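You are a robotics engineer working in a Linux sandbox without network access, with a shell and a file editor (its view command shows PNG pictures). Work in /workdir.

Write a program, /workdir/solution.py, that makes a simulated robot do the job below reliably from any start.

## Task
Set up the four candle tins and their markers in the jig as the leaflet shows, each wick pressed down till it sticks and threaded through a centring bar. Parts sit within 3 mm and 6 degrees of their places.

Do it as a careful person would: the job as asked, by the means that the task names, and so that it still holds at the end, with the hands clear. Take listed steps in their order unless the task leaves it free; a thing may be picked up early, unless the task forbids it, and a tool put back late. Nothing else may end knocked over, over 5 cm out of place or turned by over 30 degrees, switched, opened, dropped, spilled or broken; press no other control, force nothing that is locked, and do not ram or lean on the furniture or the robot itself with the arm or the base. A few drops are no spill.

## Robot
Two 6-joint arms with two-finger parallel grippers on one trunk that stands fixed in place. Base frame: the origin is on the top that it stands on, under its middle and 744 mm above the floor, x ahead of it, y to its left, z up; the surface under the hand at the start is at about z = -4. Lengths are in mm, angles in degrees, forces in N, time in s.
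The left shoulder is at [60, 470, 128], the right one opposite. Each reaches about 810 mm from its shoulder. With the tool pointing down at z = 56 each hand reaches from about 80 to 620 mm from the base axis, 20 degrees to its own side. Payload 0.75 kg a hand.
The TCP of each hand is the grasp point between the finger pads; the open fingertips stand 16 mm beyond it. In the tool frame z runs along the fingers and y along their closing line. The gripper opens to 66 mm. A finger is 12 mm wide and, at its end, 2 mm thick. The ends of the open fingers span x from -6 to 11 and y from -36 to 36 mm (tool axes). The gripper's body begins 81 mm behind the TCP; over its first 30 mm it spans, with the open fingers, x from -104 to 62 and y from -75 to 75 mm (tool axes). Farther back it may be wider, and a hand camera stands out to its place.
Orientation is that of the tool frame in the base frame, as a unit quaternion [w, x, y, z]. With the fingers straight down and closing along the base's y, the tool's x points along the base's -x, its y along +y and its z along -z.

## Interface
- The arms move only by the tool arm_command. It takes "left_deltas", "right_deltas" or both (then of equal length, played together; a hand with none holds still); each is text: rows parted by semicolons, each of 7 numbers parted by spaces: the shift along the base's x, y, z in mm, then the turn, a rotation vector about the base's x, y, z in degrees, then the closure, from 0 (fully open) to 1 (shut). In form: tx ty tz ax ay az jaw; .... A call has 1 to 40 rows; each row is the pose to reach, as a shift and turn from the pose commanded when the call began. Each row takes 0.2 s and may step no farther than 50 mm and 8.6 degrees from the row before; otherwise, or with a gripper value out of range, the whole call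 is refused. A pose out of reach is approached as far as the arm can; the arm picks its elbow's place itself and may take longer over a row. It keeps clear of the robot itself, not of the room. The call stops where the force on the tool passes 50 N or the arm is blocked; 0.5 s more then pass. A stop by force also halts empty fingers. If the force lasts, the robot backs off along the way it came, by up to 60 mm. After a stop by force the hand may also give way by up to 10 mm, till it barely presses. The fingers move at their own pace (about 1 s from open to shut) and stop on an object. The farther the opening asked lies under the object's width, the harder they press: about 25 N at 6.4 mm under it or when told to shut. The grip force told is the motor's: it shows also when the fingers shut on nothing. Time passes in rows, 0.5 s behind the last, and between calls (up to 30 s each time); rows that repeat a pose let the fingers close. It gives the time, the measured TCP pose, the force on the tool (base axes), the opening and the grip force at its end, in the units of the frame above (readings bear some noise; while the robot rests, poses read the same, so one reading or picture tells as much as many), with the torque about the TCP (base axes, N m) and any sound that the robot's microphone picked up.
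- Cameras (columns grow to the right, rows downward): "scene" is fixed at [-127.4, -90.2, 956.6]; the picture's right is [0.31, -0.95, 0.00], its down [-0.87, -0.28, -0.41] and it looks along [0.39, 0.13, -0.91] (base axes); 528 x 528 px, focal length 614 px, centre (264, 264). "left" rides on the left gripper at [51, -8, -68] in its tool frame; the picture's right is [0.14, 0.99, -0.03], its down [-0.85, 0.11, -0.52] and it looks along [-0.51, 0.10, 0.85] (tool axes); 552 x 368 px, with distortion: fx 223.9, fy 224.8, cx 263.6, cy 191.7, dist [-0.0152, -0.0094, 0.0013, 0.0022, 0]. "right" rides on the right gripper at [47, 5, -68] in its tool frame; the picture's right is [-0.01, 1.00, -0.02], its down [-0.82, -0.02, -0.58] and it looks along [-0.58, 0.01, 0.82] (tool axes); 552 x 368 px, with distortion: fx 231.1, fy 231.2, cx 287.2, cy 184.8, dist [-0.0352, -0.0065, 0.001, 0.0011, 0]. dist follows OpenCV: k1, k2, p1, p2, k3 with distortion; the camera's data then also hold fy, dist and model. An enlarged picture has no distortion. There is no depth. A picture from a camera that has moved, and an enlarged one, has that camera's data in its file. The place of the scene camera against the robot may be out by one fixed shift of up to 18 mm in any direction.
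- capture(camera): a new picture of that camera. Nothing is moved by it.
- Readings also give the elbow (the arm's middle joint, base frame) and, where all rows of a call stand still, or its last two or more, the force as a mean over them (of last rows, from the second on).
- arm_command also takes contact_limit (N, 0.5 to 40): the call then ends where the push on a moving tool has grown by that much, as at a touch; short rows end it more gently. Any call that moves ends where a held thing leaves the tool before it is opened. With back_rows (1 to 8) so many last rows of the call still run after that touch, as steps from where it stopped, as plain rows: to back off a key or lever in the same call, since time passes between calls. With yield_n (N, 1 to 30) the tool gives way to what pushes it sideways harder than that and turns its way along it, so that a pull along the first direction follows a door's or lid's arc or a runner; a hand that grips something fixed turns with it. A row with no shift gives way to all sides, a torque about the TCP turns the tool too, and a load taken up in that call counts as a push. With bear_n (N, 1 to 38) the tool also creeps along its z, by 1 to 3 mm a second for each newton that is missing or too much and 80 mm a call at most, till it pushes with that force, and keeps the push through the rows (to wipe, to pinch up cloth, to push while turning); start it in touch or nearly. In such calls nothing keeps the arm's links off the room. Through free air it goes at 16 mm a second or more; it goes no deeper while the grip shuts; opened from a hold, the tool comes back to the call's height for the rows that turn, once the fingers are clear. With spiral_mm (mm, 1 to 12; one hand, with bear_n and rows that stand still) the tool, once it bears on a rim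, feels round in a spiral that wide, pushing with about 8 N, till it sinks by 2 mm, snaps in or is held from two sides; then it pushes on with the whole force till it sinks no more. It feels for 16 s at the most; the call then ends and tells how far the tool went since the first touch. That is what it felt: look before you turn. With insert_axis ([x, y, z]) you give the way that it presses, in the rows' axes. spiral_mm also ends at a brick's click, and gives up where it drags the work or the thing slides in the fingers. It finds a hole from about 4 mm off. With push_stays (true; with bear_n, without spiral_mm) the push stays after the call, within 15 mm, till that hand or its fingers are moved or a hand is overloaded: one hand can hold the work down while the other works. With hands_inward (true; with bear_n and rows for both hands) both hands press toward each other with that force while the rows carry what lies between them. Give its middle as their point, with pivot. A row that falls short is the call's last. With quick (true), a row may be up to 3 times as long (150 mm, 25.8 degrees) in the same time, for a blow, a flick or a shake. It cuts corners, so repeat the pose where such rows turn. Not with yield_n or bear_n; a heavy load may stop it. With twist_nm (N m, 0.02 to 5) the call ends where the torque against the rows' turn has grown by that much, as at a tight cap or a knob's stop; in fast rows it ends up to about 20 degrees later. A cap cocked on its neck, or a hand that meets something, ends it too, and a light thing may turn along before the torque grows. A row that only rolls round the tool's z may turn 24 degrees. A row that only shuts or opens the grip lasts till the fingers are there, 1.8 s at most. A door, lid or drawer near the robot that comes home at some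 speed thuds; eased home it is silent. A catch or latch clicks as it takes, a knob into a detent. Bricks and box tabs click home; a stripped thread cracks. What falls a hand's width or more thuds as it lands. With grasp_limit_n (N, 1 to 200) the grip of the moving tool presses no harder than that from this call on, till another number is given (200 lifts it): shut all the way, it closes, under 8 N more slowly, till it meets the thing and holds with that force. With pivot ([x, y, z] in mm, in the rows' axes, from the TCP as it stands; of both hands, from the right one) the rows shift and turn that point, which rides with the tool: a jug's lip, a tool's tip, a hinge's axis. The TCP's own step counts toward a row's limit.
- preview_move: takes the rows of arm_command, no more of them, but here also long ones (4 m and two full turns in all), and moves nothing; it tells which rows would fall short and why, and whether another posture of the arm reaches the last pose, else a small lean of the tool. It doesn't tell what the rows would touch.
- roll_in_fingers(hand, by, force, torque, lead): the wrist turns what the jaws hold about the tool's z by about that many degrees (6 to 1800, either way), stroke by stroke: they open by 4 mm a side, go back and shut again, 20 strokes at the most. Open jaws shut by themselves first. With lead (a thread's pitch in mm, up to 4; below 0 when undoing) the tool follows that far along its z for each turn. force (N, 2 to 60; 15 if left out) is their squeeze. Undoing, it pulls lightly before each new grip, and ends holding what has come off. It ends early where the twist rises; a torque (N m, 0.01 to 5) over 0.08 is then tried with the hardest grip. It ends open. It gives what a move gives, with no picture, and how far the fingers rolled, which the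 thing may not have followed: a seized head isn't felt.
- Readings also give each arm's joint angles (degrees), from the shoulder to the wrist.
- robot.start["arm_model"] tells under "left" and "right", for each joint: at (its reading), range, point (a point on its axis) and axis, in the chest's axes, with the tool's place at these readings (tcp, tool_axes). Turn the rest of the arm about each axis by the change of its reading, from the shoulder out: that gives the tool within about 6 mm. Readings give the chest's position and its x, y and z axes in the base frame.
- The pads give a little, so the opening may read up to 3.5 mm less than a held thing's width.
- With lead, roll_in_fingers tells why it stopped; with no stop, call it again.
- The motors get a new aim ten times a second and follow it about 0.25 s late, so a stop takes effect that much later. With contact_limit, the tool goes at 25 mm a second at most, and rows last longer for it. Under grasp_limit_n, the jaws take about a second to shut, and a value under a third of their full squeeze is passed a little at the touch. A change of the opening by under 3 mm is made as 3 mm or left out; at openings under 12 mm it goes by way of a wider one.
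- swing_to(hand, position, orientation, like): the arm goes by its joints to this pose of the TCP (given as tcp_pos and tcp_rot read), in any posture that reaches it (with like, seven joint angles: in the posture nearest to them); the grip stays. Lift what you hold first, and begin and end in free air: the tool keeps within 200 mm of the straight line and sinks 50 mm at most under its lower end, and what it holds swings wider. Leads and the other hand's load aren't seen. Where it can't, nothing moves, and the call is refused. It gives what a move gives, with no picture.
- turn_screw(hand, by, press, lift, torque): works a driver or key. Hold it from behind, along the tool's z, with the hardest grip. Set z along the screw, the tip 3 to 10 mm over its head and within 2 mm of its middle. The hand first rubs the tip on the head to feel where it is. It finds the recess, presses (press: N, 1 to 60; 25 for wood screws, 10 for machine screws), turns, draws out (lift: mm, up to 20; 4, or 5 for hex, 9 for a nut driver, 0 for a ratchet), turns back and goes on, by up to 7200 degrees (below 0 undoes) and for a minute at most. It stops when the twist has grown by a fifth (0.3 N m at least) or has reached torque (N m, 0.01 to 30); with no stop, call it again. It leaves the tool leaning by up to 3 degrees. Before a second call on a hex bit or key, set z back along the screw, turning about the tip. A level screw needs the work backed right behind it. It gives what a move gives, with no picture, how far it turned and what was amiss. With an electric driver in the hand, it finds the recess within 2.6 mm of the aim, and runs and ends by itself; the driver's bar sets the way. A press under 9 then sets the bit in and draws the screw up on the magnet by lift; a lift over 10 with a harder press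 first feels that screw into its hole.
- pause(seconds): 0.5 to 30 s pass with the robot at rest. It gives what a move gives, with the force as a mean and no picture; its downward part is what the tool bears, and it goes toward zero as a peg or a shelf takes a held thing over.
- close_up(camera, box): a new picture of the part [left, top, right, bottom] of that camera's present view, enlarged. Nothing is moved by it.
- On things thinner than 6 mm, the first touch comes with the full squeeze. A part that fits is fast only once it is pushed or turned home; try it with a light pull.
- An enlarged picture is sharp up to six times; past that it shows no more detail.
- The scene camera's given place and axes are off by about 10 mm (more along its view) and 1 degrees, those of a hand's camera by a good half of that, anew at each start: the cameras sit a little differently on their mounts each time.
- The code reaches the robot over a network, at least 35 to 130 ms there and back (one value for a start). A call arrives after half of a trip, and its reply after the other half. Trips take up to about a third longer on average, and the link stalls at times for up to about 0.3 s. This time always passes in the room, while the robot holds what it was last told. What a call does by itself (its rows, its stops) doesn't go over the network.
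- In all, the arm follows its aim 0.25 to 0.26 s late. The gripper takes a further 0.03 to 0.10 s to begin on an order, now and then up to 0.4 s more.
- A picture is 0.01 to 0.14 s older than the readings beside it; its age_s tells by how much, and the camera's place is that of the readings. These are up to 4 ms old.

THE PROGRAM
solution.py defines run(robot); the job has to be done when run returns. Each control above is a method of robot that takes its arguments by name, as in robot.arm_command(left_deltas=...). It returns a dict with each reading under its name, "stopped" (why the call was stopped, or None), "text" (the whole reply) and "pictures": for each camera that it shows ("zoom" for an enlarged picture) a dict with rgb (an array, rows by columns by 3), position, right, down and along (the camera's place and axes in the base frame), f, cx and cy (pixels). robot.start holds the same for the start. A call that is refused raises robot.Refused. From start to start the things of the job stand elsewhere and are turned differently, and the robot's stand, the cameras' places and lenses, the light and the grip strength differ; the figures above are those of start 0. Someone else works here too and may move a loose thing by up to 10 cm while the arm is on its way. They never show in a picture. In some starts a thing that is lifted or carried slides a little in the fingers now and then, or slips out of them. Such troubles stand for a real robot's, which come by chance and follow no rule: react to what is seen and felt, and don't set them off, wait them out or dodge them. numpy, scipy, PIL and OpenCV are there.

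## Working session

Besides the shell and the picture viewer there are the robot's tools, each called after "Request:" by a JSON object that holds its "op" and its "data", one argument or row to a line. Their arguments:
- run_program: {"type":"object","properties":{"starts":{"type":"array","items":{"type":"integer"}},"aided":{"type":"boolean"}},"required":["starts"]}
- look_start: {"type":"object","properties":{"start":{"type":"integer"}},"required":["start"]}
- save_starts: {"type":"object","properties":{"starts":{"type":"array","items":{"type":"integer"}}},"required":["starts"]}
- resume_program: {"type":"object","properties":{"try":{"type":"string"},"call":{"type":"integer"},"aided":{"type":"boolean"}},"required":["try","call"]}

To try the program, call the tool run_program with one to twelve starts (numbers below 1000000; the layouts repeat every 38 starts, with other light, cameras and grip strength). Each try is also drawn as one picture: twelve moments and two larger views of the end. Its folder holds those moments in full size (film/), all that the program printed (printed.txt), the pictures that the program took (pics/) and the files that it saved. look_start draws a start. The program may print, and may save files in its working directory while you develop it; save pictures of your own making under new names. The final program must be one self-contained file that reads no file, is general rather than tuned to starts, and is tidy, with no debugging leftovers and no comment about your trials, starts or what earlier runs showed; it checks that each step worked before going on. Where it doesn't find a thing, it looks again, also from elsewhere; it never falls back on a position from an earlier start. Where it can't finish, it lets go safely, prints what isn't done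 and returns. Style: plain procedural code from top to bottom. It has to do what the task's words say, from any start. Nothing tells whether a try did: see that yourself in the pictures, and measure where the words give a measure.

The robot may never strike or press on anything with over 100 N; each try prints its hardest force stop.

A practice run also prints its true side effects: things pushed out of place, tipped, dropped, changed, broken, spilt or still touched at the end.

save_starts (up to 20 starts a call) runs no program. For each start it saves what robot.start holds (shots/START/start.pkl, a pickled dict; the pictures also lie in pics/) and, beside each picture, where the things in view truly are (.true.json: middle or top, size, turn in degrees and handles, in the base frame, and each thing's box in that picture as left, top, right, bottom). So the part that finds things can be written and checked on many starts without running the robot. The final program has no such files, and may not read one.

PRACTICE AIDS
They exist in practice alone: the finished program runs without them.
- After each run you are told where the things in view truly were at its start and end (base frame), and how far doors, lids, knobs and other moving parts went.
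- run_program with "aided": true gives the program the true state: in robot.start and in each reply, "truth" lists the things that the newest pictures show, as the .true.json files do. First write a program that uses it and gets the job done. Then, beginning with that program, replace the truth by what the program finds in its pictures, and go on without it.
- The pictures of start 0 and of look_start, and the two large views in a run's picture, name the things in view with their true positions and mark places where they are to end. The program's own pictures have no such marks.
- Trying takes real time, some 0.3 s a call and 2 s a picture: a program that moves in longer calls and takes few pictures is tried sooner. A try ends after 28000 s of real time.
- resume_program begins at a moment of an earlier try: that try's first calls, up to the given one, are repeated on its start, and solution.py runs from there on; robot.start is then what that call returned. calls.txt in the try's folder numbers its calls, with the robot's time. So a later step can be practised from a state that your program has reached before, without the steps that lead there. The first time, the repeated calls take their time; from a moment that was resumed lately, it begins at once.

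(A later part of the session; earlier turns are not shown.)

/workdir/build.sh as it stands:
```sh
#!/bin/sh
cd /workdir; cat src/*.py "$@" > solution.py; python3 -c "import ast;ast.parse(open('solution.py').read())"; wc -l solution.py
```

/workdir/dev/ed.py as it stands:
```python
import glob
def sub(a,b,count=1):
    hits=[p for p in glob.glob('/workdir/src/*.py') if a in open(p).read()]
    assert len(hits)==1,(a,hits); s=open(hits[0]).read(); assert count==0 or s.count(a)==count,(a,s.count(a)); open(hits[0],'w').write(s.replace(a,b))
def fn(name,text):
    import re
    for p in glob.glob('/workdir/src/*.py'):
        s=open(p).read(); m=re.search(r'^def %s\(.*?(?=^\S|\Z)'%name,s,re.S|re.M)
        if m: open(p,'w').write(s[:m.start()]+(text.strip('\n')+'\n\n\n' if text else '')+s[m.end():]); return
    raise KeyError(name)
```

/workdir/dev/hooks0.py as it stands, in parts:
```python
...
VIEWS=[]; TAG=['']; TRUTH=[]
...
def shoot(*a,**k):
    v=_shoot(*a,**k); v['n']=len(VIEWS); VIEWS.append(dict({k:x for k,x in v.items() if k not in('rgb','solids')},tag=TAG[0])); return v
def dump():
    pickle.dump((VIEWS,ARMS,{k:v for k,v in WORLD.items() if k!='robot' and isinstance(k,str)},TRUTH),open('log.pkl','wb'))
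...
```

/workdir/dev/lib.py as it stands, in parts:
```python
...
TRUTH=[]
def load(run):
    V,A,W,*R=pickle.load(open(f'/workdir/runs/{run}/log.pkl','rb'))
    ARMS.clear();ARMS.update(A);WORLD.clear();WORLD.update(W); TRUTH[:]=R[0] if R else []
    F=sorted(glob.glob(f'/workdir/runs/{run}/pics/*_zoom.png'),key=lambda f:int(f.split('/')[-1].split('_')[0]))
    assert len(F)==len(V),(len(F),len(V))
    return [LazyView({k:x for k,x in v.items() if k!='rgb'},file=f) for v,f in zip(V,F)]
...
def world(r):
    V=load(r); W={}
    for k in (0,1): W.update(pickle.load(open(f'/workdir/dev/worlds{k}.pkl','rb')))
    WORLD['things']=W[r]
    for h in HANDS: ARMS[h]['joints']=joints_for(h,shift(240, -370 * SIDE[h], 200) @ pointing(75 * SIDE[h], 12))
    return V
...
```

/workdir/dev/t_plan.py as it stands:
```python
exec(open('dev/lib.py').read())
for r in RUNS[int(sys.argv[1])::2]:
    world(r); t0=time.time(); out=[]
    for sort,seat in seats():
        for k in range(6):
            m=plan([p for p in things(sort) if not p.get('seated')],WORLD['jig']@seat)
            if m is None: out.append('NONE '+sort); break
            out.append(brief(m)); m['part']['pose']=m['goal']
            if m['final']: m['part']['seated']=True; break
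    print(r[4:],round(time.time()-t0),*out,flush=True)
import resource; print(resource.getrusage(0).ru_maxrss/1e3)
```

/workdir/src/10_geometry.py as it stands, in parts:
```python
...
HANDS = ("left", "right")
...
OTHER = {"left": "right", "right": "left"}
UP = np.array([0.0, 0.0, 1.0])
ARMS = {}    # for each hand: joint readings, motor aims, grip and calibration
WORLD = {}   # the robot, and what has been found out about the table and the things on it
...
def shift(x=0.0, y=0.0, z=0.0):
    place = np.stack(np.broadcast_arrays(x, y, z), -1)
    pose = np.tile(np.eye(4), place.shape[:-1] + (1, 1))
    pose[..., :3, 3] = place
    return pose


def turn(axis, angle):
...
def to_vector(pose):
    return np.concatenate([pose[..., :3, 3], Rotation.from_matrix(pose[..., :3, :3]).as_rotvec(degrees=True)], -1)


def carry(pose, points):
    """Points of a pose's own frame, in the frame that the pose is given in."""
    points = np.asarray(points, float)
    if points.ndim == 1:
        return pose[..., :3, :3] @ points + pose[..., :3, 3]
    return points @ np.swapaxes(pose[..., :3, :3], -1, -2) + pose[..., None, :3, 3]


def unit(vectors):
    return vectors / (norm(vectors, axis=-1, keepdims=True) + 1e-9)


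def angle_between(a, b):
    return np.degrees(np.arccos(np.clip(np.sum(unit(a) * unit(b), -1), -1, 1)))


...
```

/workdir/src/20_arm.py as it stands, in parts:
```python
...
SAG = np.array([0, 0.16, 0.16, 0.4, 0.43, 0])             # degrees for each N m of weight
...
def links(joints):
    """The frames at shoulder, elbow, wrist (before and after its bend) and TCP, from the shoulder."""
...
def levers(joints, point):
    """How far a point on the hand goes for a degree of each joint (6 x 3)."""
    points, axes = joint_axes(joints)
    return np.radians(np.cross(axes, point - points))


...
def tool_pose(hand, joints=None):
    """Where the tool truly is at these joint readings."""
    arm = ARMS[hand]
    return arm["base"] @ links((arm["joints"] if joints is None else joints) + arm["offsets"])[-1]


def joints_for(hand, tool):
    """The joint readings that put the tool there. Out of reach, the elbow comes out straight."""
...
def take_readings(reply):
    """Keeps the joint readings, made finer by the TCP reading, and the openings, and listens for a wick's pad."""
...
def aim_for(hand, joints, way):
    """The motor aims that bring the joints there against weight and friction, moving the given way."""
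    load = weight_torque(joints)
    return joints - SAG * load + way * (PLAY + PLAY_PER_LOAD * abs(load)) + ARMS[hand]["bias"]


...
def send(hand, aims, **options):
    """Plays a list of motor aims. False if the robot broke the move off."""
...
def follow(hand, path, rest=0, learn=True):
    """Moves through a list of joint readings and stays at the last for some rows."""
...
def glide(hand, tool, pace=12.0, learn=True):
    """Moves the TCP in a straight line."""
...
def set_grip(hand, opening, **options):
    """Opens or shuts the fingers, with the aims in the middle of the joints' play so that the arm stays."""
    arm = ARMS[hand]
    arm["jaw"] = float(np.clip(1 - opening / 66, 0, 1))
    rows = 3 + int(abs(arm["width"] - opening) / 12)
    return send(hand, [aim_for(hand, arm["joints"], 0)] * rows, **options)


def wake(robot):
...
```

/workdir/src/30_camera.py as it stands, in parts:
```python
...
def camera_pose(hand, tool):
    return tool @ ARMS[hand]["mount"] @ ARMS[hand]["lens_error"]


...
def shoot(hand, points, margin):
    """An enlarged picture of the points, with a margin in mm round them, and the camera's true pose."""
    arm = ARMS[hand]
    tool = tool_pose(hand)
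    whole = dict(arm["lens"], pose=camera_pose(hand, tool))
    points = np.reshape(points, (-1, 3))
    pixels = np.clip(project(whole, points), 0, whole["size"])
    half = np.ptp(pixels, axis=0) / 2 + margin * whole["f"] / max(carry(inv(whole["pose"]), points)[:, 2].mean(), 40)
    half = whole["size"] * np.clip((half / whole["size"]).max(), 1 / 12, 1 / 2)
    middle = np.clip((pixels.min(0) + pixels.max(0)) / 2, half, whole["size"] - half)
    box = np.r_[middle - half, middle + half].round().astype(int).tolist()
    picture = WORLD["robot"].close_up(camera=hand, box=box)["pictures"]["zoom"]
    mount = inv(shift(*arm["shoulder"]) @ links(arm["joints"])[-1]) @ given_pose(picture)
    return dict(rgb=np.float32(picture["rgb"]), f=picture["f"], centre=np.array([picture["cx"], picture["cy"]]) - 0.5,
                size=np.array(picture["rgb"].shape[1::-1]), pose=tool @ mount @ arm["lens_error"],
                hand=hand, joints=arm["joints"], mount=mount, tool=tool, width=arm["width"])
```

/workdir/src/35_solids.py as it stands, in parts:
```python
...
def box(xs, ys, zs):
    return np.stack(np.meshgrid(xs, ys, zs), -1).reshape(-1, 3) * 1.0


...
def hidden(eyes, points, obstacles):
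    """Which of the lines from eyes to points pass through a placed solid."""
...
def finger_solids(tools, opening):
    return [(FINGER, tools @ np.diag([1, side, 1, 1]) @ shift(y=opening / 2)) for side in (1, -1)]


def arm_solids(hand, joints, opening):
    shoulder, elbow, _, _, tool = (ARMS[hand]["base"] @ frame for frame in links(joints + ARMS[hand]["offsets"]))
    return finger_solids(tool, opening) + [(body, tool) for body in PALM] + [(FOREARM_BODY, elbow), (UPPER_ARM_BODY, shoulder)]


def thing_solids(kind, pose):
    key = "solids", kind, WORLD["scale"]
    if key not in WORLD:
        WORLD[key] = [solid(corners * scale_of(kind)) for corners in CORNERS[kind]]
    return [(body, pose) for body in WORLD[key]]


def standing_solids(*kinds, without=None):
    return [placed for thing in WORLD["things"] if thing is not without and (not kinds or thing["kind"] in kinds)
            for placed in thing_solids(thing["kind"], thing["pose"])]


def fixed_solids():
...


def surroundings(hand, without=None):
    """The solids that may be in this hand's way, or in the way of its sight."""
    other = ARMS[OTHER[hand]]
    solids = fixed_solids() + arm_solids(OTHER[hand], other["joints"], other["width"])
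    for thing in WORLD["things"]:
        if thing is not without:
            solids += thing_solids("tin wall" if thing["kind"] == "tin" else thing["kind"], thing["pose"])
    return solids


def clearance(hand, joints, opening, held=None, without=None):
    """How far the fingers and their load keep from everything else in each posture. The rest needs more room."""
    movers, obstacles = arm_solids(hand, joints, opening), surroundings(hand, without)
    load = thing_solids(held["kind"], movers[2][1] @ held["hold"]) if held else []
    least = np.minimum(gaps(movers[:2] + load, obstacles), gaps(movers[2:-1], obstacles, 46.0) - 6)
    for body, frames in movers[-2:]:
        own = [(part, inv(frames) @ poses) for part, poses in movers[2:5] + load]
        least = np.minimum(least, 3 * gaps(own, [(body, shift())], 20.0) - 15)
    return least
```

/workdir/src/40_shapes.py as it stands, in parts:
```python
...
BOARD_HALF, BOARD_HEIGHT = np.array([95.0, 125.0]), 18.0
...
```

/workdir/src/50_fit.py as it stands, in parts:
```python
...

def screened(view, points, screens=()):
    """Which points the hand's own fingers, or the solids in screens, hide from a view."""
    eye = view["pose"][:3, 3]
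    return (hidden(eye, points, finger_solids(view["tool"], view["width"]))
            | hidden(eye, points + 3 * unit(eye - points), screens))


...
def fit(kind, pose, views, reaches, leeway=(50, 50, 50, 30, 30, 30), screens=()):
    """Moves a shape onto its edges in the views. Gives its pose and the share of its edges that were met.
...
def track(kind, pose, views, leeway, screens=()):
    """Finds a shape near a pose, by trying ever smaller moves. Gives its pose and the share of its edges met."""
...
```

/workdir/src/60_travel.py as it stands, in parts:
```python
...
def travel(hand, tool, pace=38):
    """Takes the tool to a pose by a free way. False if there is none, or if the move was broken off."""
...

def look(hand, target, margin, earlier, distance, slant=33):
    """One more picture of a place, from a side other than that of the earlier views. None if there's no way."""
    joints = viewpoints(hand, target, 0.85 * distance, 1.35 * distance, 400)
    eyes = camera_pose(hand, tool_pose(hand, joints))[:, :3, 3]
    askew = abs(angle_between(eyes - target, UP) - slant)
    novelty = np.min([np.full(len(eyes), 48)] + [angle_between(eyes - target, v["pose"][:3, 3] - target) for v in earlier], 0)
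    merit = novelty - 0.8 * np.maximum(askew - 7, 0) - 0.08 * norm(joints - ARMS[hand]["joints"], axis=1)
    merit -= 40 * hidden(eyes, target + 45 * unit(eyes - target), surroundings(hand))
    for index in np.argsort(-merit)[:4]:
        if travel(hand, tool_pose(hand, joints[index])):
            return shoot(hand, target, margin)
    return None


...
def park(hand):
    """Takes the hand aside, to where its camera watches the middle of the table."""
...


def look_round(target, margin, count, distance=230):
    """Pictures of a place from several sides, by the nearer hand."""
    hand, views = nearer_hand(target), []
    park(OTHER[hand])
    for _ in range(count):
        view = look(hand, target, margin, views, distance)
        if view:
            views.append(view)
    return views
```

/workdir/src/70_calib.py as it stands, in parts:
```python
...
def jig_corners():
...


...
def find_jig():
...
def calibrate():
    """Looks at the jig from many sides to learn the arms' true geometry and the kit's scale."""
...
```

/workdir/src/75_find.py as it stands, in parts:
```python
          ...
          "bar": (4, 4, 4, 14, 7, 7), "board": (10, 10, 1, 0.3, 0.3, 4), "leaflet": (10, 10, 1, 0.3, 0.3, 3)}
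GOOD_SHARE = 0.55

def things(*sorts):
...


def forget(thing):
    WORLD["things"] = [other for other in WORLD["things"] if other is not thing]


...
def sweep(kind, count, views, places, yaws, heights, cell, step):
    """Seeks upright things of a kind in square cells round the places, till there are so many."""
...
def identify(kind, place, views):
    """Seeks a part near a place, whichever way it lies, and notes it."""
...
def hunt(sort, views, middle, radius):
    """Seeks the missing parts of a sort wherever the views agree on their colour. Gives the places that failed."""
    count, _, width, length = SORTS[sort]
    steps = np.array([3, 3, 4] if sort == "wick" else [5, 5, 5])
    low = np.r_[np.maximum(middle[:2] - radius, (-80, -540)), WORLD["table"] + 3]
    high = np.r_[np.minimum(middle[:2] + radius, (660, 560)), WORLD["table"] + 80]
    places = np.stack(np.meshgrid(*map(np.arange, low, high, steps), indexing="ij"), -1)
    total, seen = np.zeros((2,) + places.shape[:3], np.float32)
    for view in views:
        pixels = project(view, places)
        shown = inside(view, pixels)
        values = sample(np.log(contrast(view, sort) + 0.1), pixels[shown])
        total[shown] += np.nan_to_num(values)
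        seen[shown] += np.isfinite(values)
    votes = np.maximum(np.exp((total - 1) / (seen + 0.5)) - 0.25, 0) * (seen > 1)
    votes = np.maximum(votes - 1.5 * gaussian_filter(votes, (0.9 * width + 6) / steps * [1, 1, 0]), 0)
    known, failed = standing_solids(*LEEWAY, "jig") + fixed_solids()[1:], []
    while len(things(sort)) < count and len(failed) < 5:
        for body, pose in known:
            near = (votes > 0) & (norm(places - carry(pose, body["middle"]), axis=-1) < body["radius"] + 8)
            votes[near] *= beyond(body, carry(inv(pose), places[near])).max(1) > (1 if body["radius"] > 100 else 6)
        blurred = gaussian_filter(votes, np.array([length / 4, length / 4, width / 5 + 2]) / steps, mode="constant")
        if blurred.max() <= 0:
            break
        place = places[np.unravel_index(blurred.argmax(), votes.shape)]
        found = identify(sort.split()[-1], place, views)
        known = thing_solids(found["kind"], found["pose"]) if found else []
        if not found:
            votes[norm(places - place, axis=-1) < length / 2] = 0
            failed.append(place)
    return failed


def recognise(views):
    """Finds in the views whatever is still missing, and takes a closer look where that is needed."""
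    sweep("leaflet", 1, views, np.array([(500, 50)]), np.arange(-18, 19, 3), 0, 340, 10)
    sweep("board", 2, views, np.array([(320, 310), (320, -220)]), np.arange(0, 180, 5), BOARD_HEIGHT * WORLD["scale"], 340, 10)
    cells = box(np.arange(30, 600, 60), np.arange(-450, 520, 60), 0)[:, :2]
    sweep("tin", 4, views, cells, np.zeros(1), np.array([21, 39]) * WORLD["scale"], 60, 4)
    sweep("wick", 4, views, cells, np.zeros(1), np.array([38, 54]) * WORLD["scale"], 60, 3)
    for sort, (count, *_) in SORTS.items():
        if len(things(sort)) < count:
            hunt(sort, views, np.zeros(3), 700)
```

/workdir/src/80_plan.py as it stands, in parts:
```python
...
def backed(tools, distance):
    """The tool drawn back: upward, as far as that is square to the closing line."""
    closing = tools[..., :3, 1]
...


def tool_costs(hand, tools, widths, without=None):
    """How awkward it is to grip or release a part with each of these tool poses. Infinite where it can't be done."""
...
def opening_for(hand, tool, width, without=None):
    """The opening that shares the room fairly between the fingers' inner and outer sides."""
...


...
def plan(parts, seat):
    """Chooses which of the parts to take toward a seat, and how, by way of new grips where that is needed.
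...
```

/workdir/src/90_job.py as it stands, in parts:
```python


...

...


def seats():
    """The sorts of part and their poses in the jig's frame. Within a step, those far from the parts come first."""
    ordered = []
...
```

```bash
cd /workdir && python3 - <<'EOF'
exec(open('dev/ed.py').read())
sub('''                hand=hand, joints=arm["joints"], mount=mount, tool=tool, width=arm["width"])''',
'''                joints=arm["joints"], mount=mount, screens=finger_solids(tool, arm["width"]) + other_arm_solids(hand))''')
sub('''def thing_solids(''','''def other_arm_solids(hand):
    return arm_solids(OTHER[hand], ARMS[OTHER[hand]]["joints"], ARMS[OTHER[hand]]["width"])


def thing_solids(''')
sub('''    other = ARMS[OTHER[hand]]
    solids = fixed_solids() + arm_solids(OTHER[hand], other["joints"], other["width"])
''','''    solids = fixed_solids()
''')
sub('''def surroundings(hand, without=None):
    """The solids that may be in this hand's way, or in the way of its sight."""''','''def surroundings(without=None):
    """The solids that may be in a hand's way, or in the way of its sight."""''')
sub('surroundings(hand, without)','surroundings(without) + other_arm_solids(hand)')
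sub('unit(eyes - target), surroundings(hand))','unit(eyes - target), surroundings() + other_arm_solids(hand))')
fn('screened','''
def screened(view, points, screens=()):
    """Which points the robot itself, or the solids in screens, hide from a view."""
    eye = view["pose"][:3, 3]
    return hidden(eye, points, view["screens"]) | hidden(eye, points + 3 * unit(eye - points), screens)
''')
sub('GOOD_SHARE = 0.55','GOOD_SHARE = 0.47')
sub('''def forget(thing):''','''def loose(*sorts):
    return [thing for thing in things(*sorts) if "seat" not in thing]


def forget(thing):''')
sub('''    """Seeks the missing parts of a sort wherever the views agree on their colour. Gives the places that failed."""
    count, _, width, length = SORTS[sort]
''','''    """Takes a close look wherever the views agree on the colour of a sort of part, till none is missing."""
    count, _, width, length = SORTS[sort]
    if len(things(sort)) >= count:
        return
''')
sub('''    known, failed = standing_solids(*LEEWAY, "jig") + fixed_solids()[1:], []
    while len(things(sort)) < count and len(failed) < 5:
''','''    known, failed = standing_solids(*LEEWAY, "jig") + fixed_solids()[1:], 0
    while len(things(sort)) < count and failed < 5:
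''')
sub('identify(sort.split()[-1], place, views)','identify(sort.split()[-1], place, look_round(place, 65, 3))')
sub('''            failed.append(place)
    return failed
''','''            failed += 1
''')
fn('recognise','''
def examine(part):
    """Takes a close look at a part. Gives it as it lies now, or None if it isn't there."""
    views = look_round(part["pose"][:3, 3], 65, 3)
    forget(part)
    return identify(part["kind"], part["pose"][:3, 3], views)


def survey():
    """Looks over the whole table and finds anew what lies outside the jig. True if nothing is missing."""
    tiles = [(150, 130), (420, 130), (420, 390), (150, 390), (150, -110), (420, -110), (420, -350), (150, -350)]
    views = [view for x, y in tiles for view in look_round(np.array([x, y, WORLD["table"] + 25]), 150, 3, 320)]
    for thing in loose("board", *SORTS):
        forget(thing)
    sweep("leaflet", 1, views, np.array([(500, 50)]), np.arange(-18, 19, 3), 0, 340, 10)
    sweep("board", 2, views, np.array([(320, 310), (320, -220)]), np.arange(0, 180, 5), BOARD_HEIGHT * WORLD["scale"], 340, 10)
    cells = box(np.arange(30, 600, 60), np.arange(-450, 520, 60), 0)[:, :2]
    sweep("tin", 4, views, cells, np.zeros(1), np.array([21, 39]) * WORLD["scale"], 60, 4)
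    sweep("wick", 4, views, cells, np.zeros(1), np.array([38, 54]) * WORLD["scale"], 60, 3)
    for part in loose(*SORTS):
        examine(part)
    for sort in SORTS:
        hunt(sort, views, np.zeros(3), 700)
    return len(things("leaflet", "board")) == 3 and all(len(things(sort)) == count for sort, (count, *_) in SORTS.items())


def seek(sort, place):
    """Looks for a part that has gone from a place: first round there, then everywhere."""
    place = np.r_[place[:2], WORLD["table"] + 25]
    hunt(sort, look_round(place, 150, 4, 300), place, 180)
    if len(things(sort)) < SORTS[sort][0]:
        survey()
''')
EOF
cat > src/85_handle.py <<'EOF'


# ---------------------------------------------------------------- taking and putting

ENTRY = {"tin": 15, "marker": 14, "wick": 6, "bar": 41}   # over its seat, where a part is about to touch


def holding(hand):
    return ARMS[hand]["width"] > 0.4


def is_at(kind, pose, goal, distance, angle):
    """Whether a part is near a goal, both in place and in the turn that matters for its kind."""
    twist = 90 - abs(90 - angle_between(pose[:3, 0], goal[:3, 0])) if kind == "bar" else 0
    return norm((pose - goal)[:3, 3]) < distance and max(angle_between(pose[:3, 2], goal[:3, 2]), twist) < angle


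def settle(hand, tool, tolerance):
    """Steers the tool to a pose till the fingertips are near enough. False if something is in the way."""
    for _ in range(10):
        miss = norm((tool_pose(hand) - tool) @ [PAD_X, 0, 30, 1] * [1, 1, 0.5, 0])
        if miss < tolerance or miss > 8 or not follow(hand, [joints_for(hand, tool)]):
            break
    return miss < 2.5


def take(move):
    """Picks a part up as planned. False, with the hand empty, if it isn't where it was or the grip is wrong."""
    hand, part, kind, width = (move[key] for key in ("hand", "part", "kind", "width"))
    tool = move["start"] @ inv(move["hold"])
    park(OTHER[hand])
    opening = opening_for(hand, tool, width, part)
    set_grip(hand, opening)
    if not travel(hand, backed(tool, HOVER)):
        return False
    view = shoot(hand, part["pose"][:3, 3], 50)
    pose, share = fit(kind, part["pose"], [view], (3, 2, 1, 0.8), (0.3, 0.3, 0.3, 0.1, 0.1, 0.1), surroundings(part))
    if share < 0.4 or not is_at(kind, pose, part["pose"], 3, 3):
        return False
    tool = shift(*(pose - part["pose"])[:2, 3]) @ tool
    gripped = glide(hand, tool, learn=False) and settle(hand, tool, 0.9) and set_grip(hand, 0)
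    gripped = gripped and holding(hand) and -4 < ARMS[hand]["width"] - width < 1.5
    if gripped:
        ARMS[hand]["held"] = move
        forget(part)
    else:
        set_grip(hand, opening)
    glide(hand, backed(tool, HOVER), 16)
    return gripped


def jig_as_seen(hand):
    """The jig's pose as this hand's camera has it from where it is, or None if the jig isn't where it was."""
    loads = [placed for other in HANDS if ARMS[other]["held"]
             for placed in thing_solids(ARMS[other]["held"]["kind"], tool_pose(other) @ ARMS[other]["held"]["hold"])]
    pose, share = fit("jig", WORLD["jig"], [shoot(hand, jig_corners(), 10)], (5, 3, 2, 1, 1),
                      (0.5, 0.5, 0.2, 0.05, 0.05, 0.2), surroundings(things("jig")[0]) + loads)
    return pose if share > 0.5 else None


def sight_held(hand, correction):
    """Sees with both cameras how the part sits in the fingers. False if it isn't seen there."""
    held, tool = ARMS[hand]["held"], tool_pose(hand)
    pose = tool @ held["hold"]
    views = [shoot(camera, pose[:3, 3], 32 if held["kind"] == "marker" else 48) for camera in (hand, OTHER[hand])]
    views[1]["pose"] = correction @ views[1]["pose"]
    pose, share = track(held["kind"], pose, views, LEEWAY[held["kind"]], surroundings())
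    if share > 0.4:
        held["hold"] = inv(tool) @ pose
    return share > 0.4


def press(hand):
    """Pushes a wick straight down, harder and harder, till its pad is heard to stick."""
    joints = ARMS[hand]["joints"]
    torque = np.degrees(levers(joints, carry(links(joints)[-1], [PAD_X, 0, 10]))) @ UP / -1000
    for force in (4, 8, 13, 19, 26, 34):
        send(hand, [aim_for(hand, joints, np.clip(torque / 0.03, -1, 1)) + SAG * torque * force] * 6)
        if WORLD["stuck"]:
            break
    return WORLD["stuck"]


def ease_in(hand, tool, entry):
    """Lowers the part from where it's about to touch, stirring it a little if it catches. True if it went down."""
    for height in (entry - 9, -1.5) if entry > 9 else (-1.5,):
        aim = backed(tool, height)
        glide(hand, aim, 6, learn=False)
        for radius in (0.8, 1.6, None):
            if (tool_pose(hand) - aim)[2, 3] < (2 if height > 0 else 4.5):
                break
            if radius is None:
                return False
            ring = carry(turn("z", np.arange(0, 360, 40)), [radius, 0, 0])
            follow(hand, list(joints_for(hand, shift(*np.r_[ring, [[0, 0, 0]]].T) @ aim)), learn=False)
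    return True


def lower(hand, goal, final, correction):
    """One try at bringing the held part down to its goal. True if it's there."""
    held = ARMS[hand]["held"]
    entry = ENTRY[held["kind"]] if final else 6
    for height in (HOVER, entry):
        if not (holding(hand) and sight_held(hand, correction)):
            return False
        tool = goal @ inv(held["hold"])
        if np.isinf(tool_costs(hand, tool[None], held["width"] - 4)[0]):
            return False
        if height == HOVER:
            glide(hand, backed(tool, HOVER))
            glide(hand, backed(tool, entry), learn=False)
    WORLD["stuck"] = False
    if not (settle(hand, backed(tool, entry), 0.5) and ease_in(hand, tool, entry)):
        return WORLD["stuck"]
    if final and held["kind"] == "wick":
        return press(hand)
    sight_held(hand, correction)
    return is_at(held["kind"], tool_pose(hand) @ held["hold"], goal, 3.5, 5)


def let_go(hand):
    """Opens the fingers and draws them back. Gives the part, noted where it was left."""
    held, tool = ARMS[hand]["held"], tool_pose(hand)
    ARMS[hand]["held"] = None
    set_grip(hand, opening_for(hand, tool, held["width"]))
    glide(hand, backed(tool, HOVER), 16)
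    WORLD["things"].append(dict(held["part"], pose=tool @ held["hold"]))
    return WORLD["things"][-1]


def put(hand, goal, final):
    """Carries the held part to a goal and lowers it there, with the other hand's camera watching."""
    held, correction = ARMS[hand]["held"], np.eye(4)
    if not travel(hand, backed(goal @ inv(held["hold"]), HOVER)):
        return False
    own_view = dict(pose=camera_pose(hand, tool_pose(hand)))
    face(OTHER[hand], goal[:3, 3] + 30 * UP, [own_view], 300, 58)
    if final:
        seen = [jig_as_seen(camera) for camera in (hand, OTHER[hand])]
        if all(pose is None for pose in seen):
            return False
        own, other = (WORLD["jig"] if pose is None else pose for pose in seen)
        goal, correction = own @ inv(WORLD["jig"]) @ goal, own @ inv(other)
    for _ in range(5):
        start = tool_pose(hand)
        if lower(hand, goal, final, correction):
            return True
        glide(hand, shift(z=(start - tool_pose(hand))[2, 3]) @ tool_pose(hand))
    return False
EOF
cat >> src/90_job.py <<'EOF'


def check_seated(part, seat):
    """Looks whether a part sits in a seat, and marks it so. If it doesn't, finds out where it is."""
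    kind, goal = part["kind"], WORLD["jig"] @ seat
    views = look_round(goal[:3, 3], 55, 3)
    pose, share = track(kind, goal, views, LEEWAY[kind], surroundings(part))
    if share > GOOD_SHARE and is_at(kind, pose, goal, 3, 6):
        part.update(pose=pose, seat=seat)
        return True
    part.pop("seat", None)
    if not examine(part):
        seek(part["sort"], goal[:3, 3])
    return False


def fill(sort, seat):
    """Brings a part of a sort into a seat, however many grips that takes."""
    for _ in range(10):
        if not loose(sort):
            survey()
        for hand in HANDS:
            park(hand)
        move = plan(loose(sort), WORLD["jig"] @ seat) if loose(sort) else None
        if move is None:
            return False
        hand, part = move["hand"], move["part"]
        if take(move):
            put(hand, move["goal"], move["final"])
            part = let_go(hand)
            if move["final"] and check_seated(part, seat):
                return True
        if any(part is other for other in loose(sort)) and not examine(part):
            seek(sort, part["pose"][:3, 3])
    return False


def run(robot):
    wake(robot)
    for hand in HANDS:
        park(hand)
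    if not any(find_jig() and calibrate() for _ in range(2)):
        print("Nothing is done: the jig was not found.")
        return
    WORLD["things"].append(dict(kind="jig", sort="jig", pose=WORLD["jig"]))
    for _ in range(3):
        if survey():
            break
    forget(things("unseen")[0])
    for sort, seat in seats():
        if not fill(sort, seat):
            print("Not done:", sort)
            break
    for hand in HANDS:
        park(hand)
EOF
python3 - <<'EOF'
exec(open('/workdir/dev/ed.py').read())
sub('''def look(hand, target, margin, earlier, distance, slant=33):
    """One more picture of a place, from a side other than that of the earlier views. None if there's no way."""''',
'''def face(hand, target, earlier, distance, slant=33):
    """Brings the camera to see a place from a side other than that of the earlier views. False if there's no way."""''')
sub('''    for index in np.argsort(-merit)[:4]:
        if travel(hand, tool_pose(hand, joints[index])):
            return shoot(hand, target, margin)
    return None
''','''    return any(travel(hand, tool_pose(hand, joints[index])) for index in np.argsort(-merit)[:4])
''')
sub('''        view = look(hand, target, margin, views, distance)
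        if view:
            views.append(view)
''','''        if face(hand, target, views, distance):
            views.append(shoot(hand, target, margin))
''')
EOF
head -c 600 runs/010_start1/calls.txt; tail -3 runs/010_start1/calls.txt | cut -c1-200; ls runs/010_start1/pics | head -5
```

```text
1 0.8 s swing_to
2 1.6 s swing_to
3 4.8 s arm_command
4 8.2 s arm_command
5 11.1 s arm_command
6 11.2 s close_up
7 14.2 s arm_command
8 16.9 s arm_command
9 17.0 s close_up
10 21.5 s arm_command
11 21.6 s close_up
12 23.8 s arm_command
13 23.8 s close_up
14 26.6 s arm_command
15 26.7 s close_up
16 29.0 s arm_command
17 29.1 s close_up
18 31.4 s arm_command
19 31.5 s close_up
20 34.0 s arm_command
21 34.1 s close_up
22 36.9 s arm_command
23 37.0 s close_up
24 43.1 s arm_command
25 43.2 s close_up
26 46.3 s arm_command
27 46.4 s close_up
28 48.3 s arm_command
29 48.4 s close_up
30 50.9 s arm_com203 318.1 s close_up
204 321.4 s arm_command
205 321.5 s close_up
000_left.json
000_left.png
000_right.json
000_right.png
000_scene.json
```

```bash
cd /workdir && cat > dev/hooks1.py <<'EOF'


import pickle, time, traceback, base64, zlib
np.set_printoptions(precision=1,suppress=True,linewidth=200)
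_F=open('log.txt','w'); _T0=time.time(); CALLS=[0]; DEPTH=[0]; VIEWS=[]; TRUTH=[]; CHECK={}; FITS=[]; STACK=[]
def log(*a): print(f'[{time.time()-_T0:.0f} c{CALLS[0]} v{len(VIEWS)}]'+' '*len(STACK),*a,file=_F,flush=True)
def _state(): return pickle.dumps((ARMS,{k:v for k,v in WORLD.items() if k!='robot' and isinstance(k,str)}))
def _b(x):
    if isinstance(x,dict):
        if 'hold' in x:
            L=lambda T:angle_between((T@inv(x['hold']))[:3,2],-UP)
            return f"<{x['hand']} {_b(x['part'])} cost {x.get('cost',0):.1f} lean {L(x['start']):.0f},{L(x['goal']):.0f} spot {carry(inv(x['hold']),[3.7,0,16])} -> {_b(x['goal'])} {x['final']}>"
        if 'sort' in x: return f"{x['sort']}{_b(x['pose'])}"
        return '{}'
    if isinstance(x,np.ndarray) and x.shape==(4,4): return f"{x[:3,3]}t{angle_between(x[:3,2],UP):.1f}"
    if isinstance(x,(list,tuple)): return '('+' '.join(map(_b,x))+')' if len(x)<3 else f'#{len(x)}'
    if isinstance(x,float): return f'{x:.2f}'
    return str(x)
def _trace(name,enter=False,only_bad=False):
    if name not in globals(): return
    f=globals()[name]
    def g(*a,**k):
        if enter: log(name,*map(_b,a),'...'); CHECK[CALLS[0],name]=_state()
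        STACK.append(name)
        try: r=f(*a,**k)
        finally: STACK.pop()
        if not only_bad or not r: log(name,*(() if enter else map(_b,a)),'=',_b(r))
        return r
    globals()[name]=g
for _n in 'fill survey seek take put lower check_seated nudge refind_jig'.split(): _trace(_n,True)
for _n in 'find_jig calibrate plan press ease_in let_go identify'.split(): _trace(_n)
for _n in 'travel glide face send park'.split(): _trace(_n,only_bad=True)
_shoot=shoot
def shoot(*a,**k):
    v=_shoot(*a,**k); v['n']=len(VIEWS); VIEWS.append(dict({k:x for k,x in v.items() if k!='rgb'},tag=tuple(STACK),hand=a[0],call=CALLS[0])); return v
_fit=fit
def fit(kind,pose,views,*a,**k):
    r=_fit(kind,pose,views,*a,**k)
    if STACK and STACK[-1] in('take','put','lower','check_seated','refind_jig'):
        p0=_P0[0] if _P0 else pose
        FITS.append(dict(kind=kind,start=p0,pose=r[0],share=r[1],views=[(v['n'],v['pose']) for v in views],where=STACK[-1],state=_state()))
        log('fit',len(FITS)-1,kind,f'{r[1]:.2f}','shift',(r[0]-p0)[:3,3],'turn',to_vector(r[0]@inv(p0))[3:],_true(kind,r[0]))
    return r
_track=track; _P0=[]
def track(kind,pose,*a,**k):
    _P0.append(pose)
    try: return _track(kind,pose,*a,**k)
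    finally: _P0.clear()
def _true(kind,pose):
    J=[x for t in TRUTH[::-1] if t for x in t if x['name']=='wicking jig']
    X=[x for x in (TRUTH[-1] or []) if x['name'].split()[-1]==kind] if TRUTH else []
    if not(J and X) or kind=='jig': return ''
    off=WORLD['jig'][:3,3]-J[0]['centre']-[0,0,15*WORLD['scale']]
    x=min(X,key=lambda x:norm(x['centre']+off-pose[:3,3])); return f"| true-est {x['centre']+off-pose[:3,3]} tilt {x['tilt']}/{angle_between(pose[:3,2],UP):.1f}"
_settle=settle
def settle(h,t,*a):
    c=CALLS[0]; r=_settle(h,t,*a); log('settle',r,CALLS[0]-c,(tool_pose(h)-t)[:3,3]); return r
_grip=set_grip
def set_grip(h,o,**k):
    r=_grip(h,o,**k); log('grip',h,f'{o:.0f}',ARMS[h]['width']); return r
_follow=follow
def follow(h,path,*a,**k):
    r=_follow(h,path,*a,**k)
    if 'ease_in' in STACK: log('follow',len(path),(tool_pose(h)-tool_pose(h,path[-1]))[:3,3])
    return r
class Spy:
    def __init__(s,r): s._r=r; s.start=r.start; s.Refused=r.Refused
    def __getattr__(s,n):
        def f(**k):
            CALLS[0]+=1; r=getattr(s._r,n)(**k)
            if n=='close_up': TRUTH.append(r.get('truth'))
            else:
                x=[l for l in r['text'].split('\n') if not l.startswith(('left_','right_','chest','clock','left joints','right joints'))]
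                if x: log('REPLY',n,x)
            return r
        return f
_run=run; RESUME=None
def _main(robot): _run(robot)
def restore(robot,call,blob):
    A,W=pickle.loads(zlib.decompress(base64.b64decode(blob))); ARMS.update(A); WORLD.update(W,robot=robot); CALLS[0]=call; take_readings(robot.start)
def run(robot):
    try: _main(Spy(robot))
    except Exception: log(traceback.format_exc()); print(traceback.format_exc()[-600:])
    finally:
        log('END'); pickle.dump((VIEWS,*pickle.loads(_state()),TRUTH,FITS,CHECK),open('log.pkl','wb'))
EOF
./build.sh dev/hooks1.py
```

```text
1518 solution.py
```

Request:
{"op": "run_program", "data": {
  "starts": [25],
  "aided": true
}}

```text
start 25: the program ran to its end; ended at 1115 s after 745 calls; force stops 0; side effects: none; picture: runs/011_start25/film.png
truly, at the start (base frame, mm): wicking jig middle [243.0, 25.0, 11.0], turned -169.0 degrees; black candle tin middle [451.0, 335.0, 35.0], turned 66.0 degrees; black candle tin middle [360.0, 358.0, 35.0], turned -166.0 degrees; gold candle tin middle [319.0, 261.0, 35.0], turned -36.0 degrees; gold candle tin middle [406.0, 229.0, 35.0], turned -85.0 degrees; centring bar middle [258.0, -142.0, 22.0], turned 2.0 degrees; centring bar middle [328.0, -318.0, 15.0], turned -74.0 degrees; centring bar middle [401.0, -301.0, 22.0], turned 51.0 degrees; centring bar middle [479.0, -245.0, 15.0], turned -13.0 degrees; purple scent marker middle [180.0, 380.0, 15.0], turned 172.0 degrees; yellow scent marker middle [168.0, 338.0, 15.0], turned -163.0 degrees; tabbed wick middle [262.0, -159.0, 48.0], turned 178.0 degrees; tabbed wick middle [320.0, -159.0, 48.0], turned 73.0 degrees; tabbed wick middle [379.0, -159.0, 48.0], turned 131.0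 degrees; tabbed wick middle [438.0, -158.0, 48.0], turned 107.0 degrees; wick board middle [350.0, -219.0, 5.0], turned -90.0 degrees
truly, at the end (base frame, mm): wicking jig middle [243.0, 25.0, 11.0], turned -169.0 degrees; black candle tin middle [232.0, -21.0, 35.0], turned -9.0 degrees; black candle tin middle [319.0, -4.0, 35.0], turned -105.0 degrees; gold candle tin middle [303.0, 81.0, 35.0], turned -157.0 degrees; gold candle tin middle [215.0, 65.0, 35.0], turned -107.0 degrees; centring bar middle [319.0, -3.0, 58.0], turned -169.0 degrees; centring bar middle [232.0, -21.0, 58.0], turned -169.0 degrees; centring bar middle [216.0, 65.0, 58.0], turned 11.0 degrees; centring bar middle [304.0, 81.0, 58.0], turned 11.0 degrees; purple scent marker middle [167.0, -34.0, 33.0], turned 42.0 degrees; yellow scent marker middle [151.0, 52.0, 33.0], turned 82.0 degrees; tabbed wick middle [303.0, 81.0, 54.0], turned 103.0 degrees; tabbed wick middle [215.0, 65.0, 54.0], turned 41.0 degrees; tabbed wick middle [232.0, -21.0, 54.0], turned 140.0 degrees; tabbed wick middle [319.0, -4.0, 54.0], turned 129.0 degrees; tin board middle [331.0, 298.0, 5.0], turned -93.0 degrees
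```

View /workdir/runs/011_start25/film.png

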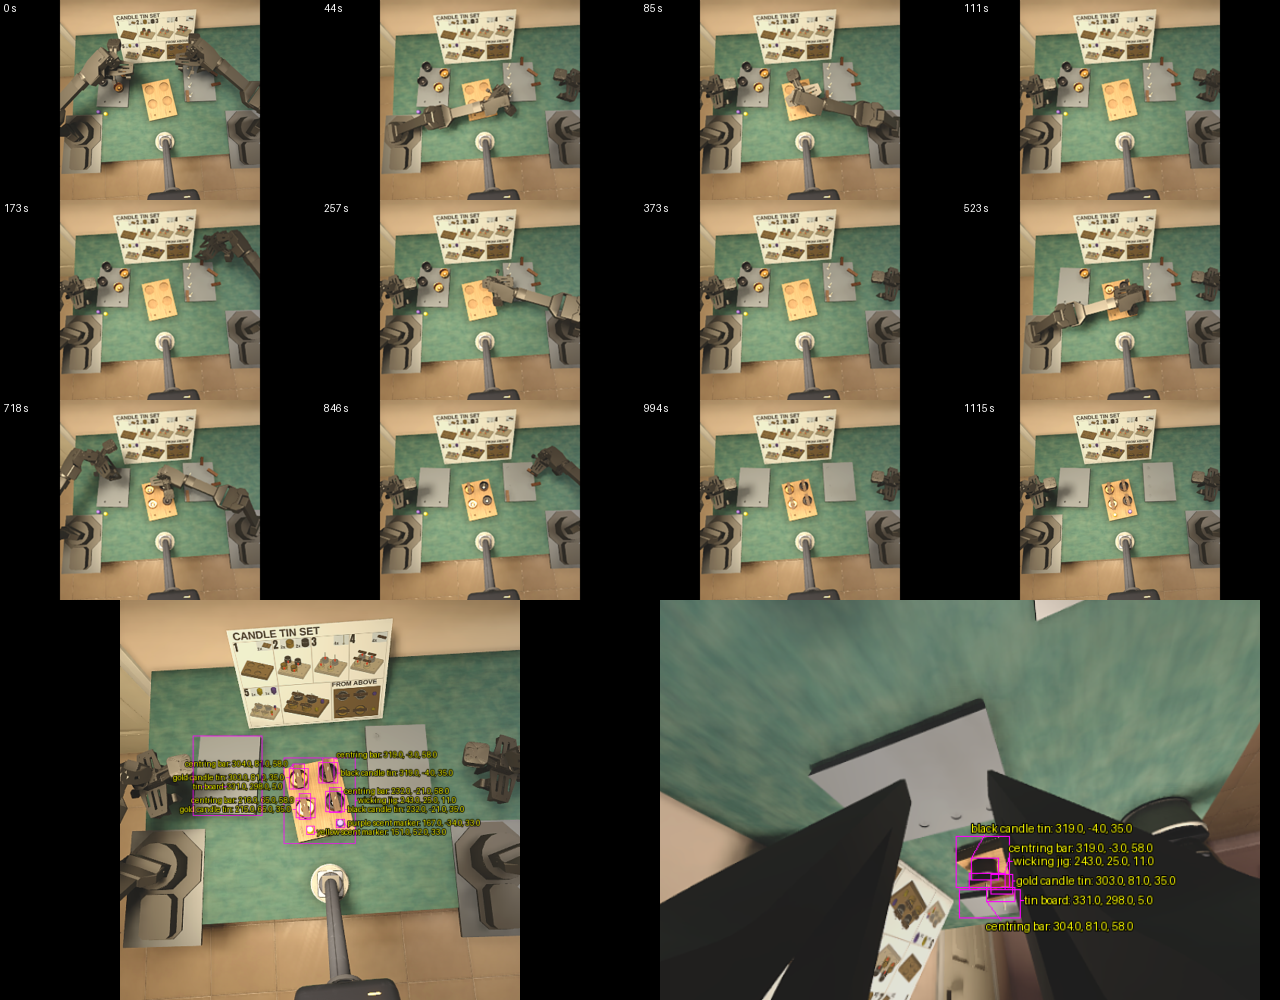

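```bash
cd /workdir && wc runs/011_start25/log.txt; cat runs/011_start25/printed.txt; grep -n "\] *fill\|survey\|END" runs/011_start25/log.txt | cut -c1-80 | grep "=" ; awk 'NR>=19 && NR<=62' runs/011_start25/log.txt | cut -c1-190
```

```text
  407  5328 29010 runs/011_start25/log.txt
18:[228 c202 v95] survey = True
45:[274 c245 v107] fill = True
72:[307 c276 v119] fill = True
99:[345 c316 v131] fill = True
126:[376 c350 v143] fill = True
153:[414 c388 v153] fill = True
180:[447 c418 v163] fill = True
212:[493 c474 v177] fill = True
239:[527 c507 v187] fill = True
266:[569 c544 v199] fill = True
293:[627 c586 v211] fill = True
320:[668 c622 v223] fill = True
347:[701 c654 v235] fill = True
379:[750 c714 v251] fill = True
406:[786 c744 v263] fill = True
[228 c202 v95] fill black tin [-68.2  43.8   9.2]t0.0 ...
[231 c203 v95]  plan (black tin[454.2 330.3  35.7]t0.7 black tin[363.6 354.4  34.9]t0.5) [317.2  -7.5  35.8]t0.0 = <left black tin[363.6 354.4  34.9]t0.5 cost 0.0 lean 1,0 spot [0.  0.  4.7]
[231 c203 v95]  take <left black tin[363.6 354.4  34.9]t0.5 cost 0.0 lean 1,0 spot [0.  0.  4.7] -> [317.2  -7.5  35.8]t0.0 True> ...
[232 c204 v95]   grip left 66 66.0
[235 c206 v96]   fit 0 tin 0.68 shift [-0.2  0.3  0.1] turn [-0. -0. -0.] | true-est [-4.   1.9  1. ] tilt 0/0.5
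[237 c209 v96]   settle True 2 [-0.1  0.4 -0. ]
[239 c210 v96]   grip left 0 52.2
[240 c211 v96]  take = True
[240 c211 v96]  put left [317.2  -7.5  35.8]t0.0 True ...
[251 c215 v97]   fit 1 jig 0.96 shift [ 0.2 -0.1 -0.2] turn [-0. -0.  0.] 
[252 c216 v98]   fit 2 jig 0.81 shift [ 0.9 -1.1 -0.6] turn [-0.1 -0.  -0.1] 
[252 c216 v98]   lower left [317.5  -7.6  35.5]t0.0 True [-0.6  0.5  0.4]t0.1 ...
[253 c218 v100]    fit 3 tin 0.62 shift [ 0.6 -0.1  1.1] turn [-0.  -0.1 -0. ] | true-est [0.4 1.8 0. ] tilt 1/0.3
[256 c222 v102]    fit 4 tin 0.61 shift [-0.1 -0.   0.1] turn [-0.2  0.1 -0. ] | true-est [ 1.1  1.  -0.3] tilt 0/0.3
[262 c232 v102]    settle True 10 [ 0.1 -0.2  0.5]
[263 c233 v102]      follow 3 [-0.2 -0.5 -1.3]
[263 c234 v102]      follow 3 [-0.1 -0.2  1.6]
[263 c234 v102]    ease_in left [313.3  -8.1  55.1]t179.8 15 = True
[265 c236 v104]    fit 5 tin 0.67 shift [-0.1 -0.3 -0.2] turn [-0.4  0.3 -0. ] | true-est [1.1 1.8 0.5] tilt 0/0.6
[265 c236 v104]   lower = True
[265 c236 v104]  put = True
[266 c237 v104]   grip left 66 66.0
[266 c238 v104]  let_go left = black tin[317.3  -8.1  35.5]t0.6
[266 c238 v104]  check_seated black tin[317.3  -8.1  35.5]t0.6 [-68.2  43.8   9.2]t0.0 ...
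[274 c245 v107]   fit 6 tin 0.80 shift [ 0.3 -0.7 -1.2] turn [-0.7  0.  -0.1] | true-est [0.8 1.9 1.5] tilt 0/0.7
[274 c245 v107]  check_seated = True
[274 c245 v107] fill = True
[274 c245 v107] fill black tin [19.5 43.8  9.2]t0.0 ...
[277 c246 v107]  plan (black tin[454.2 330.3  35.7]t0.7) [230.9 -22.9  35.8]t0.0 = <left black tin[454.2 330.3  35.7]t0.7 cost 0.0 lean 1,0 spot [0.  0.  4.7] -> [230.9 -22.9  35.8]t0.0 True
[277 c246 v107]  take <left black tin[454.2 330.3  35.7]t0.7 cost 0.0 lean 1,0 spot [0.  0.  4.7] -> [230.9 -22.9  35.8]t0.0 True> ...
[277 c247 v107]   grip left 66 66.0
[279 c249 v108]   fit 7 tin 0.62 shift [ 0.2 -0.  -0.1] turn [-0.  0.  0.] | true-est [-4.   3.5  0.3] tilt 0/0.6
[280 c250 v108]   settle True 0 [0.3 0.2 0.7]
[281 c251 v108]   grip left 0 52.2
[283 c252 v108]  take = True
[283 c252 v108]  put left [230.9 -22.9  35.8]t0.0 True ...
[288 c255 v109]   fit 8 jig 0.90 shift [ 0.1  0.1 -0.1] turn [-0.  -0.   0.1] 
[289 c256 v110]   fit 9 jig 0.87 shift [-0.2 -0.4 -0.2] turn [0. 0. 0.] 
[289 c256 v110]   lower left [231.1 -22.8  35.6]t0.0 True [0.3 0.3 0. ]t0.0 ...
[290 c258 v112]    fit 10 tin 0.58 shift [ 0.  -0.1 -0.7] turn [0.2 0.6 0. ] | true-est [1.4 0.2 0.6] tilt 1/0.6
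[293 c262 v114]    fit 11 tin 0.56 shift [-0.1 -0.2 -0.2] turn [ 0.1  0.1 -0. ] | true-est [ 1.1 -0.   0.4] tilt 0/0.2
[294 c263 v114]    settle True 1 [-0.  -0.4 -0.5]
[295 c264 v114]      follow 3 [-0.5  0.1 -0. ]
[296 c265 v114]      follow 3 [-0.3 -0.1  1. ]
```

```bash
cd /workdir && python3 - <<'EOF'
s=open('dev/lib.py').read()
s=s.replace("TRUTH[:]=R[0] if R else []","TRUTH[:]=R[0] if R else []; FITS[:]=R[1] if len(R)>1 else []; CHECK.clear(); CHECK.update(R[2] if len(R)>2 else {})\n    for v in V:\n        if 'screens' not in v: v['screens']=finger_solids(v['tool'],v['width'])")
s=s.replace("TRUTH=[]\n","TRUTH=[]; FITS=[]; CHECK={}\ndef state(b):\n    A,W=pickle.loads(b); ARMS.clear(); ARMS.update(A); WORLD.update(W)\n")
open('dev/lib.py','w').write(s)
EOF
cat > dev/summ.py <<'EOF'
import sys,re,glob
for d in sorted(sum((glob.glob(f'/workdir/runs/{a}*') for a in sys.argv[1:]),[])):
    print('==',d.split('/')[-1]); out=[]
    for l in open(d+'/log.txt'):
        m=re.match(r'\[(\d+) c(\d+) v(\d+)\] *(\w+) ?(.*)',l)
        if not m: out.append(l.strip()[:150]); continue
        t,c,v,n,r=m.groups(); res=r.split('= ')[-1]; start=r.endswith('...')
        if n=='fill' and start: print(*out); out=[f"c{c} {r.split('[')[0].strip()}:"]
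        elif n=='take' and start: out.append(r[1].upper()+re.search(r'lean (\S+)',r)[1]+('' if 'True>' in r else '>rest'))
        elif n=='fit':
            x=r.split(); sh=[float(a) for a in re.search(r'shift \[(.*?)\]',r)[1].split()]; tu=[float(a) for a in re.search(r'turn \[(.*?)\]',r)[1].split()]; s=sum(a*a for a in sh)**.5; u=sum(a*a for a in tu)**.5
            out.append(('j' if x[1]=='jig' else '')+x[2][2:]+(f'(#{x[0]} {s:.1f}mm {u:.1f}d)' if s>1.9 or u>2 or float(x[2])<.48 else ''))
        elif n=='lower' and start: out.append('|')
        elif n=='check_seated' and start: out.append('chk')
        elif n=='follow' and r.startswith('10 '): out.append('stir')
        elif n=='identify' : out.append('id' if res!='None' else 'id:None/'+r.split()[0])
        elif n=='REPLY': out.append('snap' if r.endswith("['heard: snap']") else f'REPLY@c{c} '+r[:140])
        elif start and n in('seek','survey','nudge','refind_jig','set_aside'): out.append(n.upper()+f'@c{c}')
        elif res in('False','None') or (n=='settle' and r.startswith('False')): out.append(f'{n}:FAIL@c{c}')
        elif n=='END': out.append(f'END {t}s c{c}')
        elif n in('Traceback','SAY'): out.append(n+' '+r[:150])
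    print(*out)
EOF
python3 dev/summ.py 011; grep -A1 "check_seated.*\.\.\.$" runs/011_start25/log.txt | grep fit | cut -c18-120; grep "settle" runs/011_start25/log.txt | awk '{printf "%s ",$6}'
```

```text
== 011_start25
SURVEY@c65 id id id id id id id id id id id id id id
c202 black tin: L1,0 68 j96 j81 | 62 61 67 chk 80
c245 black tin: L1,0 62 j90 j87 | 58 56 60 chk 82
c276 gold tin: L0,0 77 j89 j80 | 86 79 87 chk 89
c316 gold tin: L1,0 89 j66 j78 | 78 80 82 chk 89
c350 wick: R19,20 72 j95 j94 | 92 90(#32 2.5mm 0.2d) snap chk 90
c388 wick: R10,10 93 j95 j94 | 90 85 snap chk 93
c418 wick: R0,0 93 j00 j96 | 77 86 settle:FAIL@c446 lower:FAIL@c446 | 83 90 snap chk 79
c474 wick: R0,0 95 j96 j93 | 96 95(#52 2.2mm 0.0d) snap chk 86
c507 bar: R6,20 91 j96 j93 | 90 87 70 chk 91(#60 1.9mm 0.3d)
c544 bar: R0,0 96 j83 j89 | 78 74 64 chk 87
c586 bar: R1,0 88 j72 j97 | 92 91 77 chk 84
c622 bar: R6,20 99 j96 j91 | 96 92 81 chk 81
c654 purple marker: L11,10 97 j96 j11(#84 0.4mm 0.0d) | 82 78(#86 2.8mm 0.9d) settle:FAIL@c684 lower:FAIL@c684 | 78(#87 3.1mm 0.9d) 75(#88 3.1mm 1.0d) 71 chk 93
c714 yellow marker: L10,10 00 j83 j75 | 92 88 93 chk 96 END 787s c745
 fit 6 tin 0.80 shift [ 0.3 -0.7 -1.2] turn [-0.7  0.  -0.1] | true-est [0.8 1.9 1.5] tilt 0/0.7
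 fit 13 tin 0.82 shift [-0.   0.4 -1.2] turn [ 0.3 -0.5 -0. ] | true-est [1.5 0.2 1.4] tilt 0/0.6
 fit 20 tin 0.89 shift [ 0.2 -0.2 -1.2] turn [1.  0.6 0. ] | true-est [-0.7  1.1  1.4] tilt 0/1.2
 fit 27 tin 0.89 shift [-0.2 -1.  -1.1] turn [-0.9 -0.1  0. ] | true-est [0.  0.3 1.4] tilt 0/0.9
 fit 33 wick 0.90 shift [ 0.1 -0.8  0.8] turn [-0.1 -0.   0. ] | true-est [-0.5  1.6 -0. ] tilt 0/0.1
 fit 39 wick 0.93 shift [-0.8 -0.6  1.1] turn [ 0.1 -0.  -0. ] | true-est [-0.3 -0.2 -0.3] tilt 0/0.1
 fit 47 wick 0.79 shift [ 1.   0.7 -0.2] turn [ 0.  0. -0.] | true-est [0.2 1.5 1. ] tilt 0/0.0
 fit 53 wick 0.86 shift [0.7 0.4 0.2] turn [-0.2 -0.  -0.1] | true-est [0.8 0.2 0.6] tilt 0/0.2
 fit 60 bar 0.91 shift [ 1.8 -0.6 -0.2] turn [ 0.   0.2 -0.2] | true-est [-0.3  1.5  0.2] tilt 0/0.2
 fit 67 bar 0.87 shift [-0.1  0.1  0.1] turn [0.3 0.1 0.2] | true-est [-0.1  0.1 -0. ] tilt 0/0.3
 fit 74 bar 0.84 shift [-0.1  1.  -0.2] turn [ 0.1  0.1 -0.1] | true-est [1.3 2.2 0.2] tilt 0/0.1
 fit 81 bar 0.81 shift [-0.7  0.3 -0.7] turn [0.1 0.1 0.3] | true-est [1.2 0.2 0.7] tilt 0/0.2
 fit 90 marker 0.93 shift [ 0.1  0.1 -0.2] turn [0.3 0.1 0.1] | true-est [ 0.6 -0.9  0.3] tilt 0/0.3
 fit 97 marker 0.96 shift [-0.1 -0.2  0.1] turn [0.5 0.6 0. ] | true-est [ 0.2 -0.9 -0. ] tilt 0/0.8
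2 10 0 1 0 10 1 3 0 10 0 2 1 10 10 0 5 3 4 1 10 0 6 0 2 3 10 10 0 0 
```

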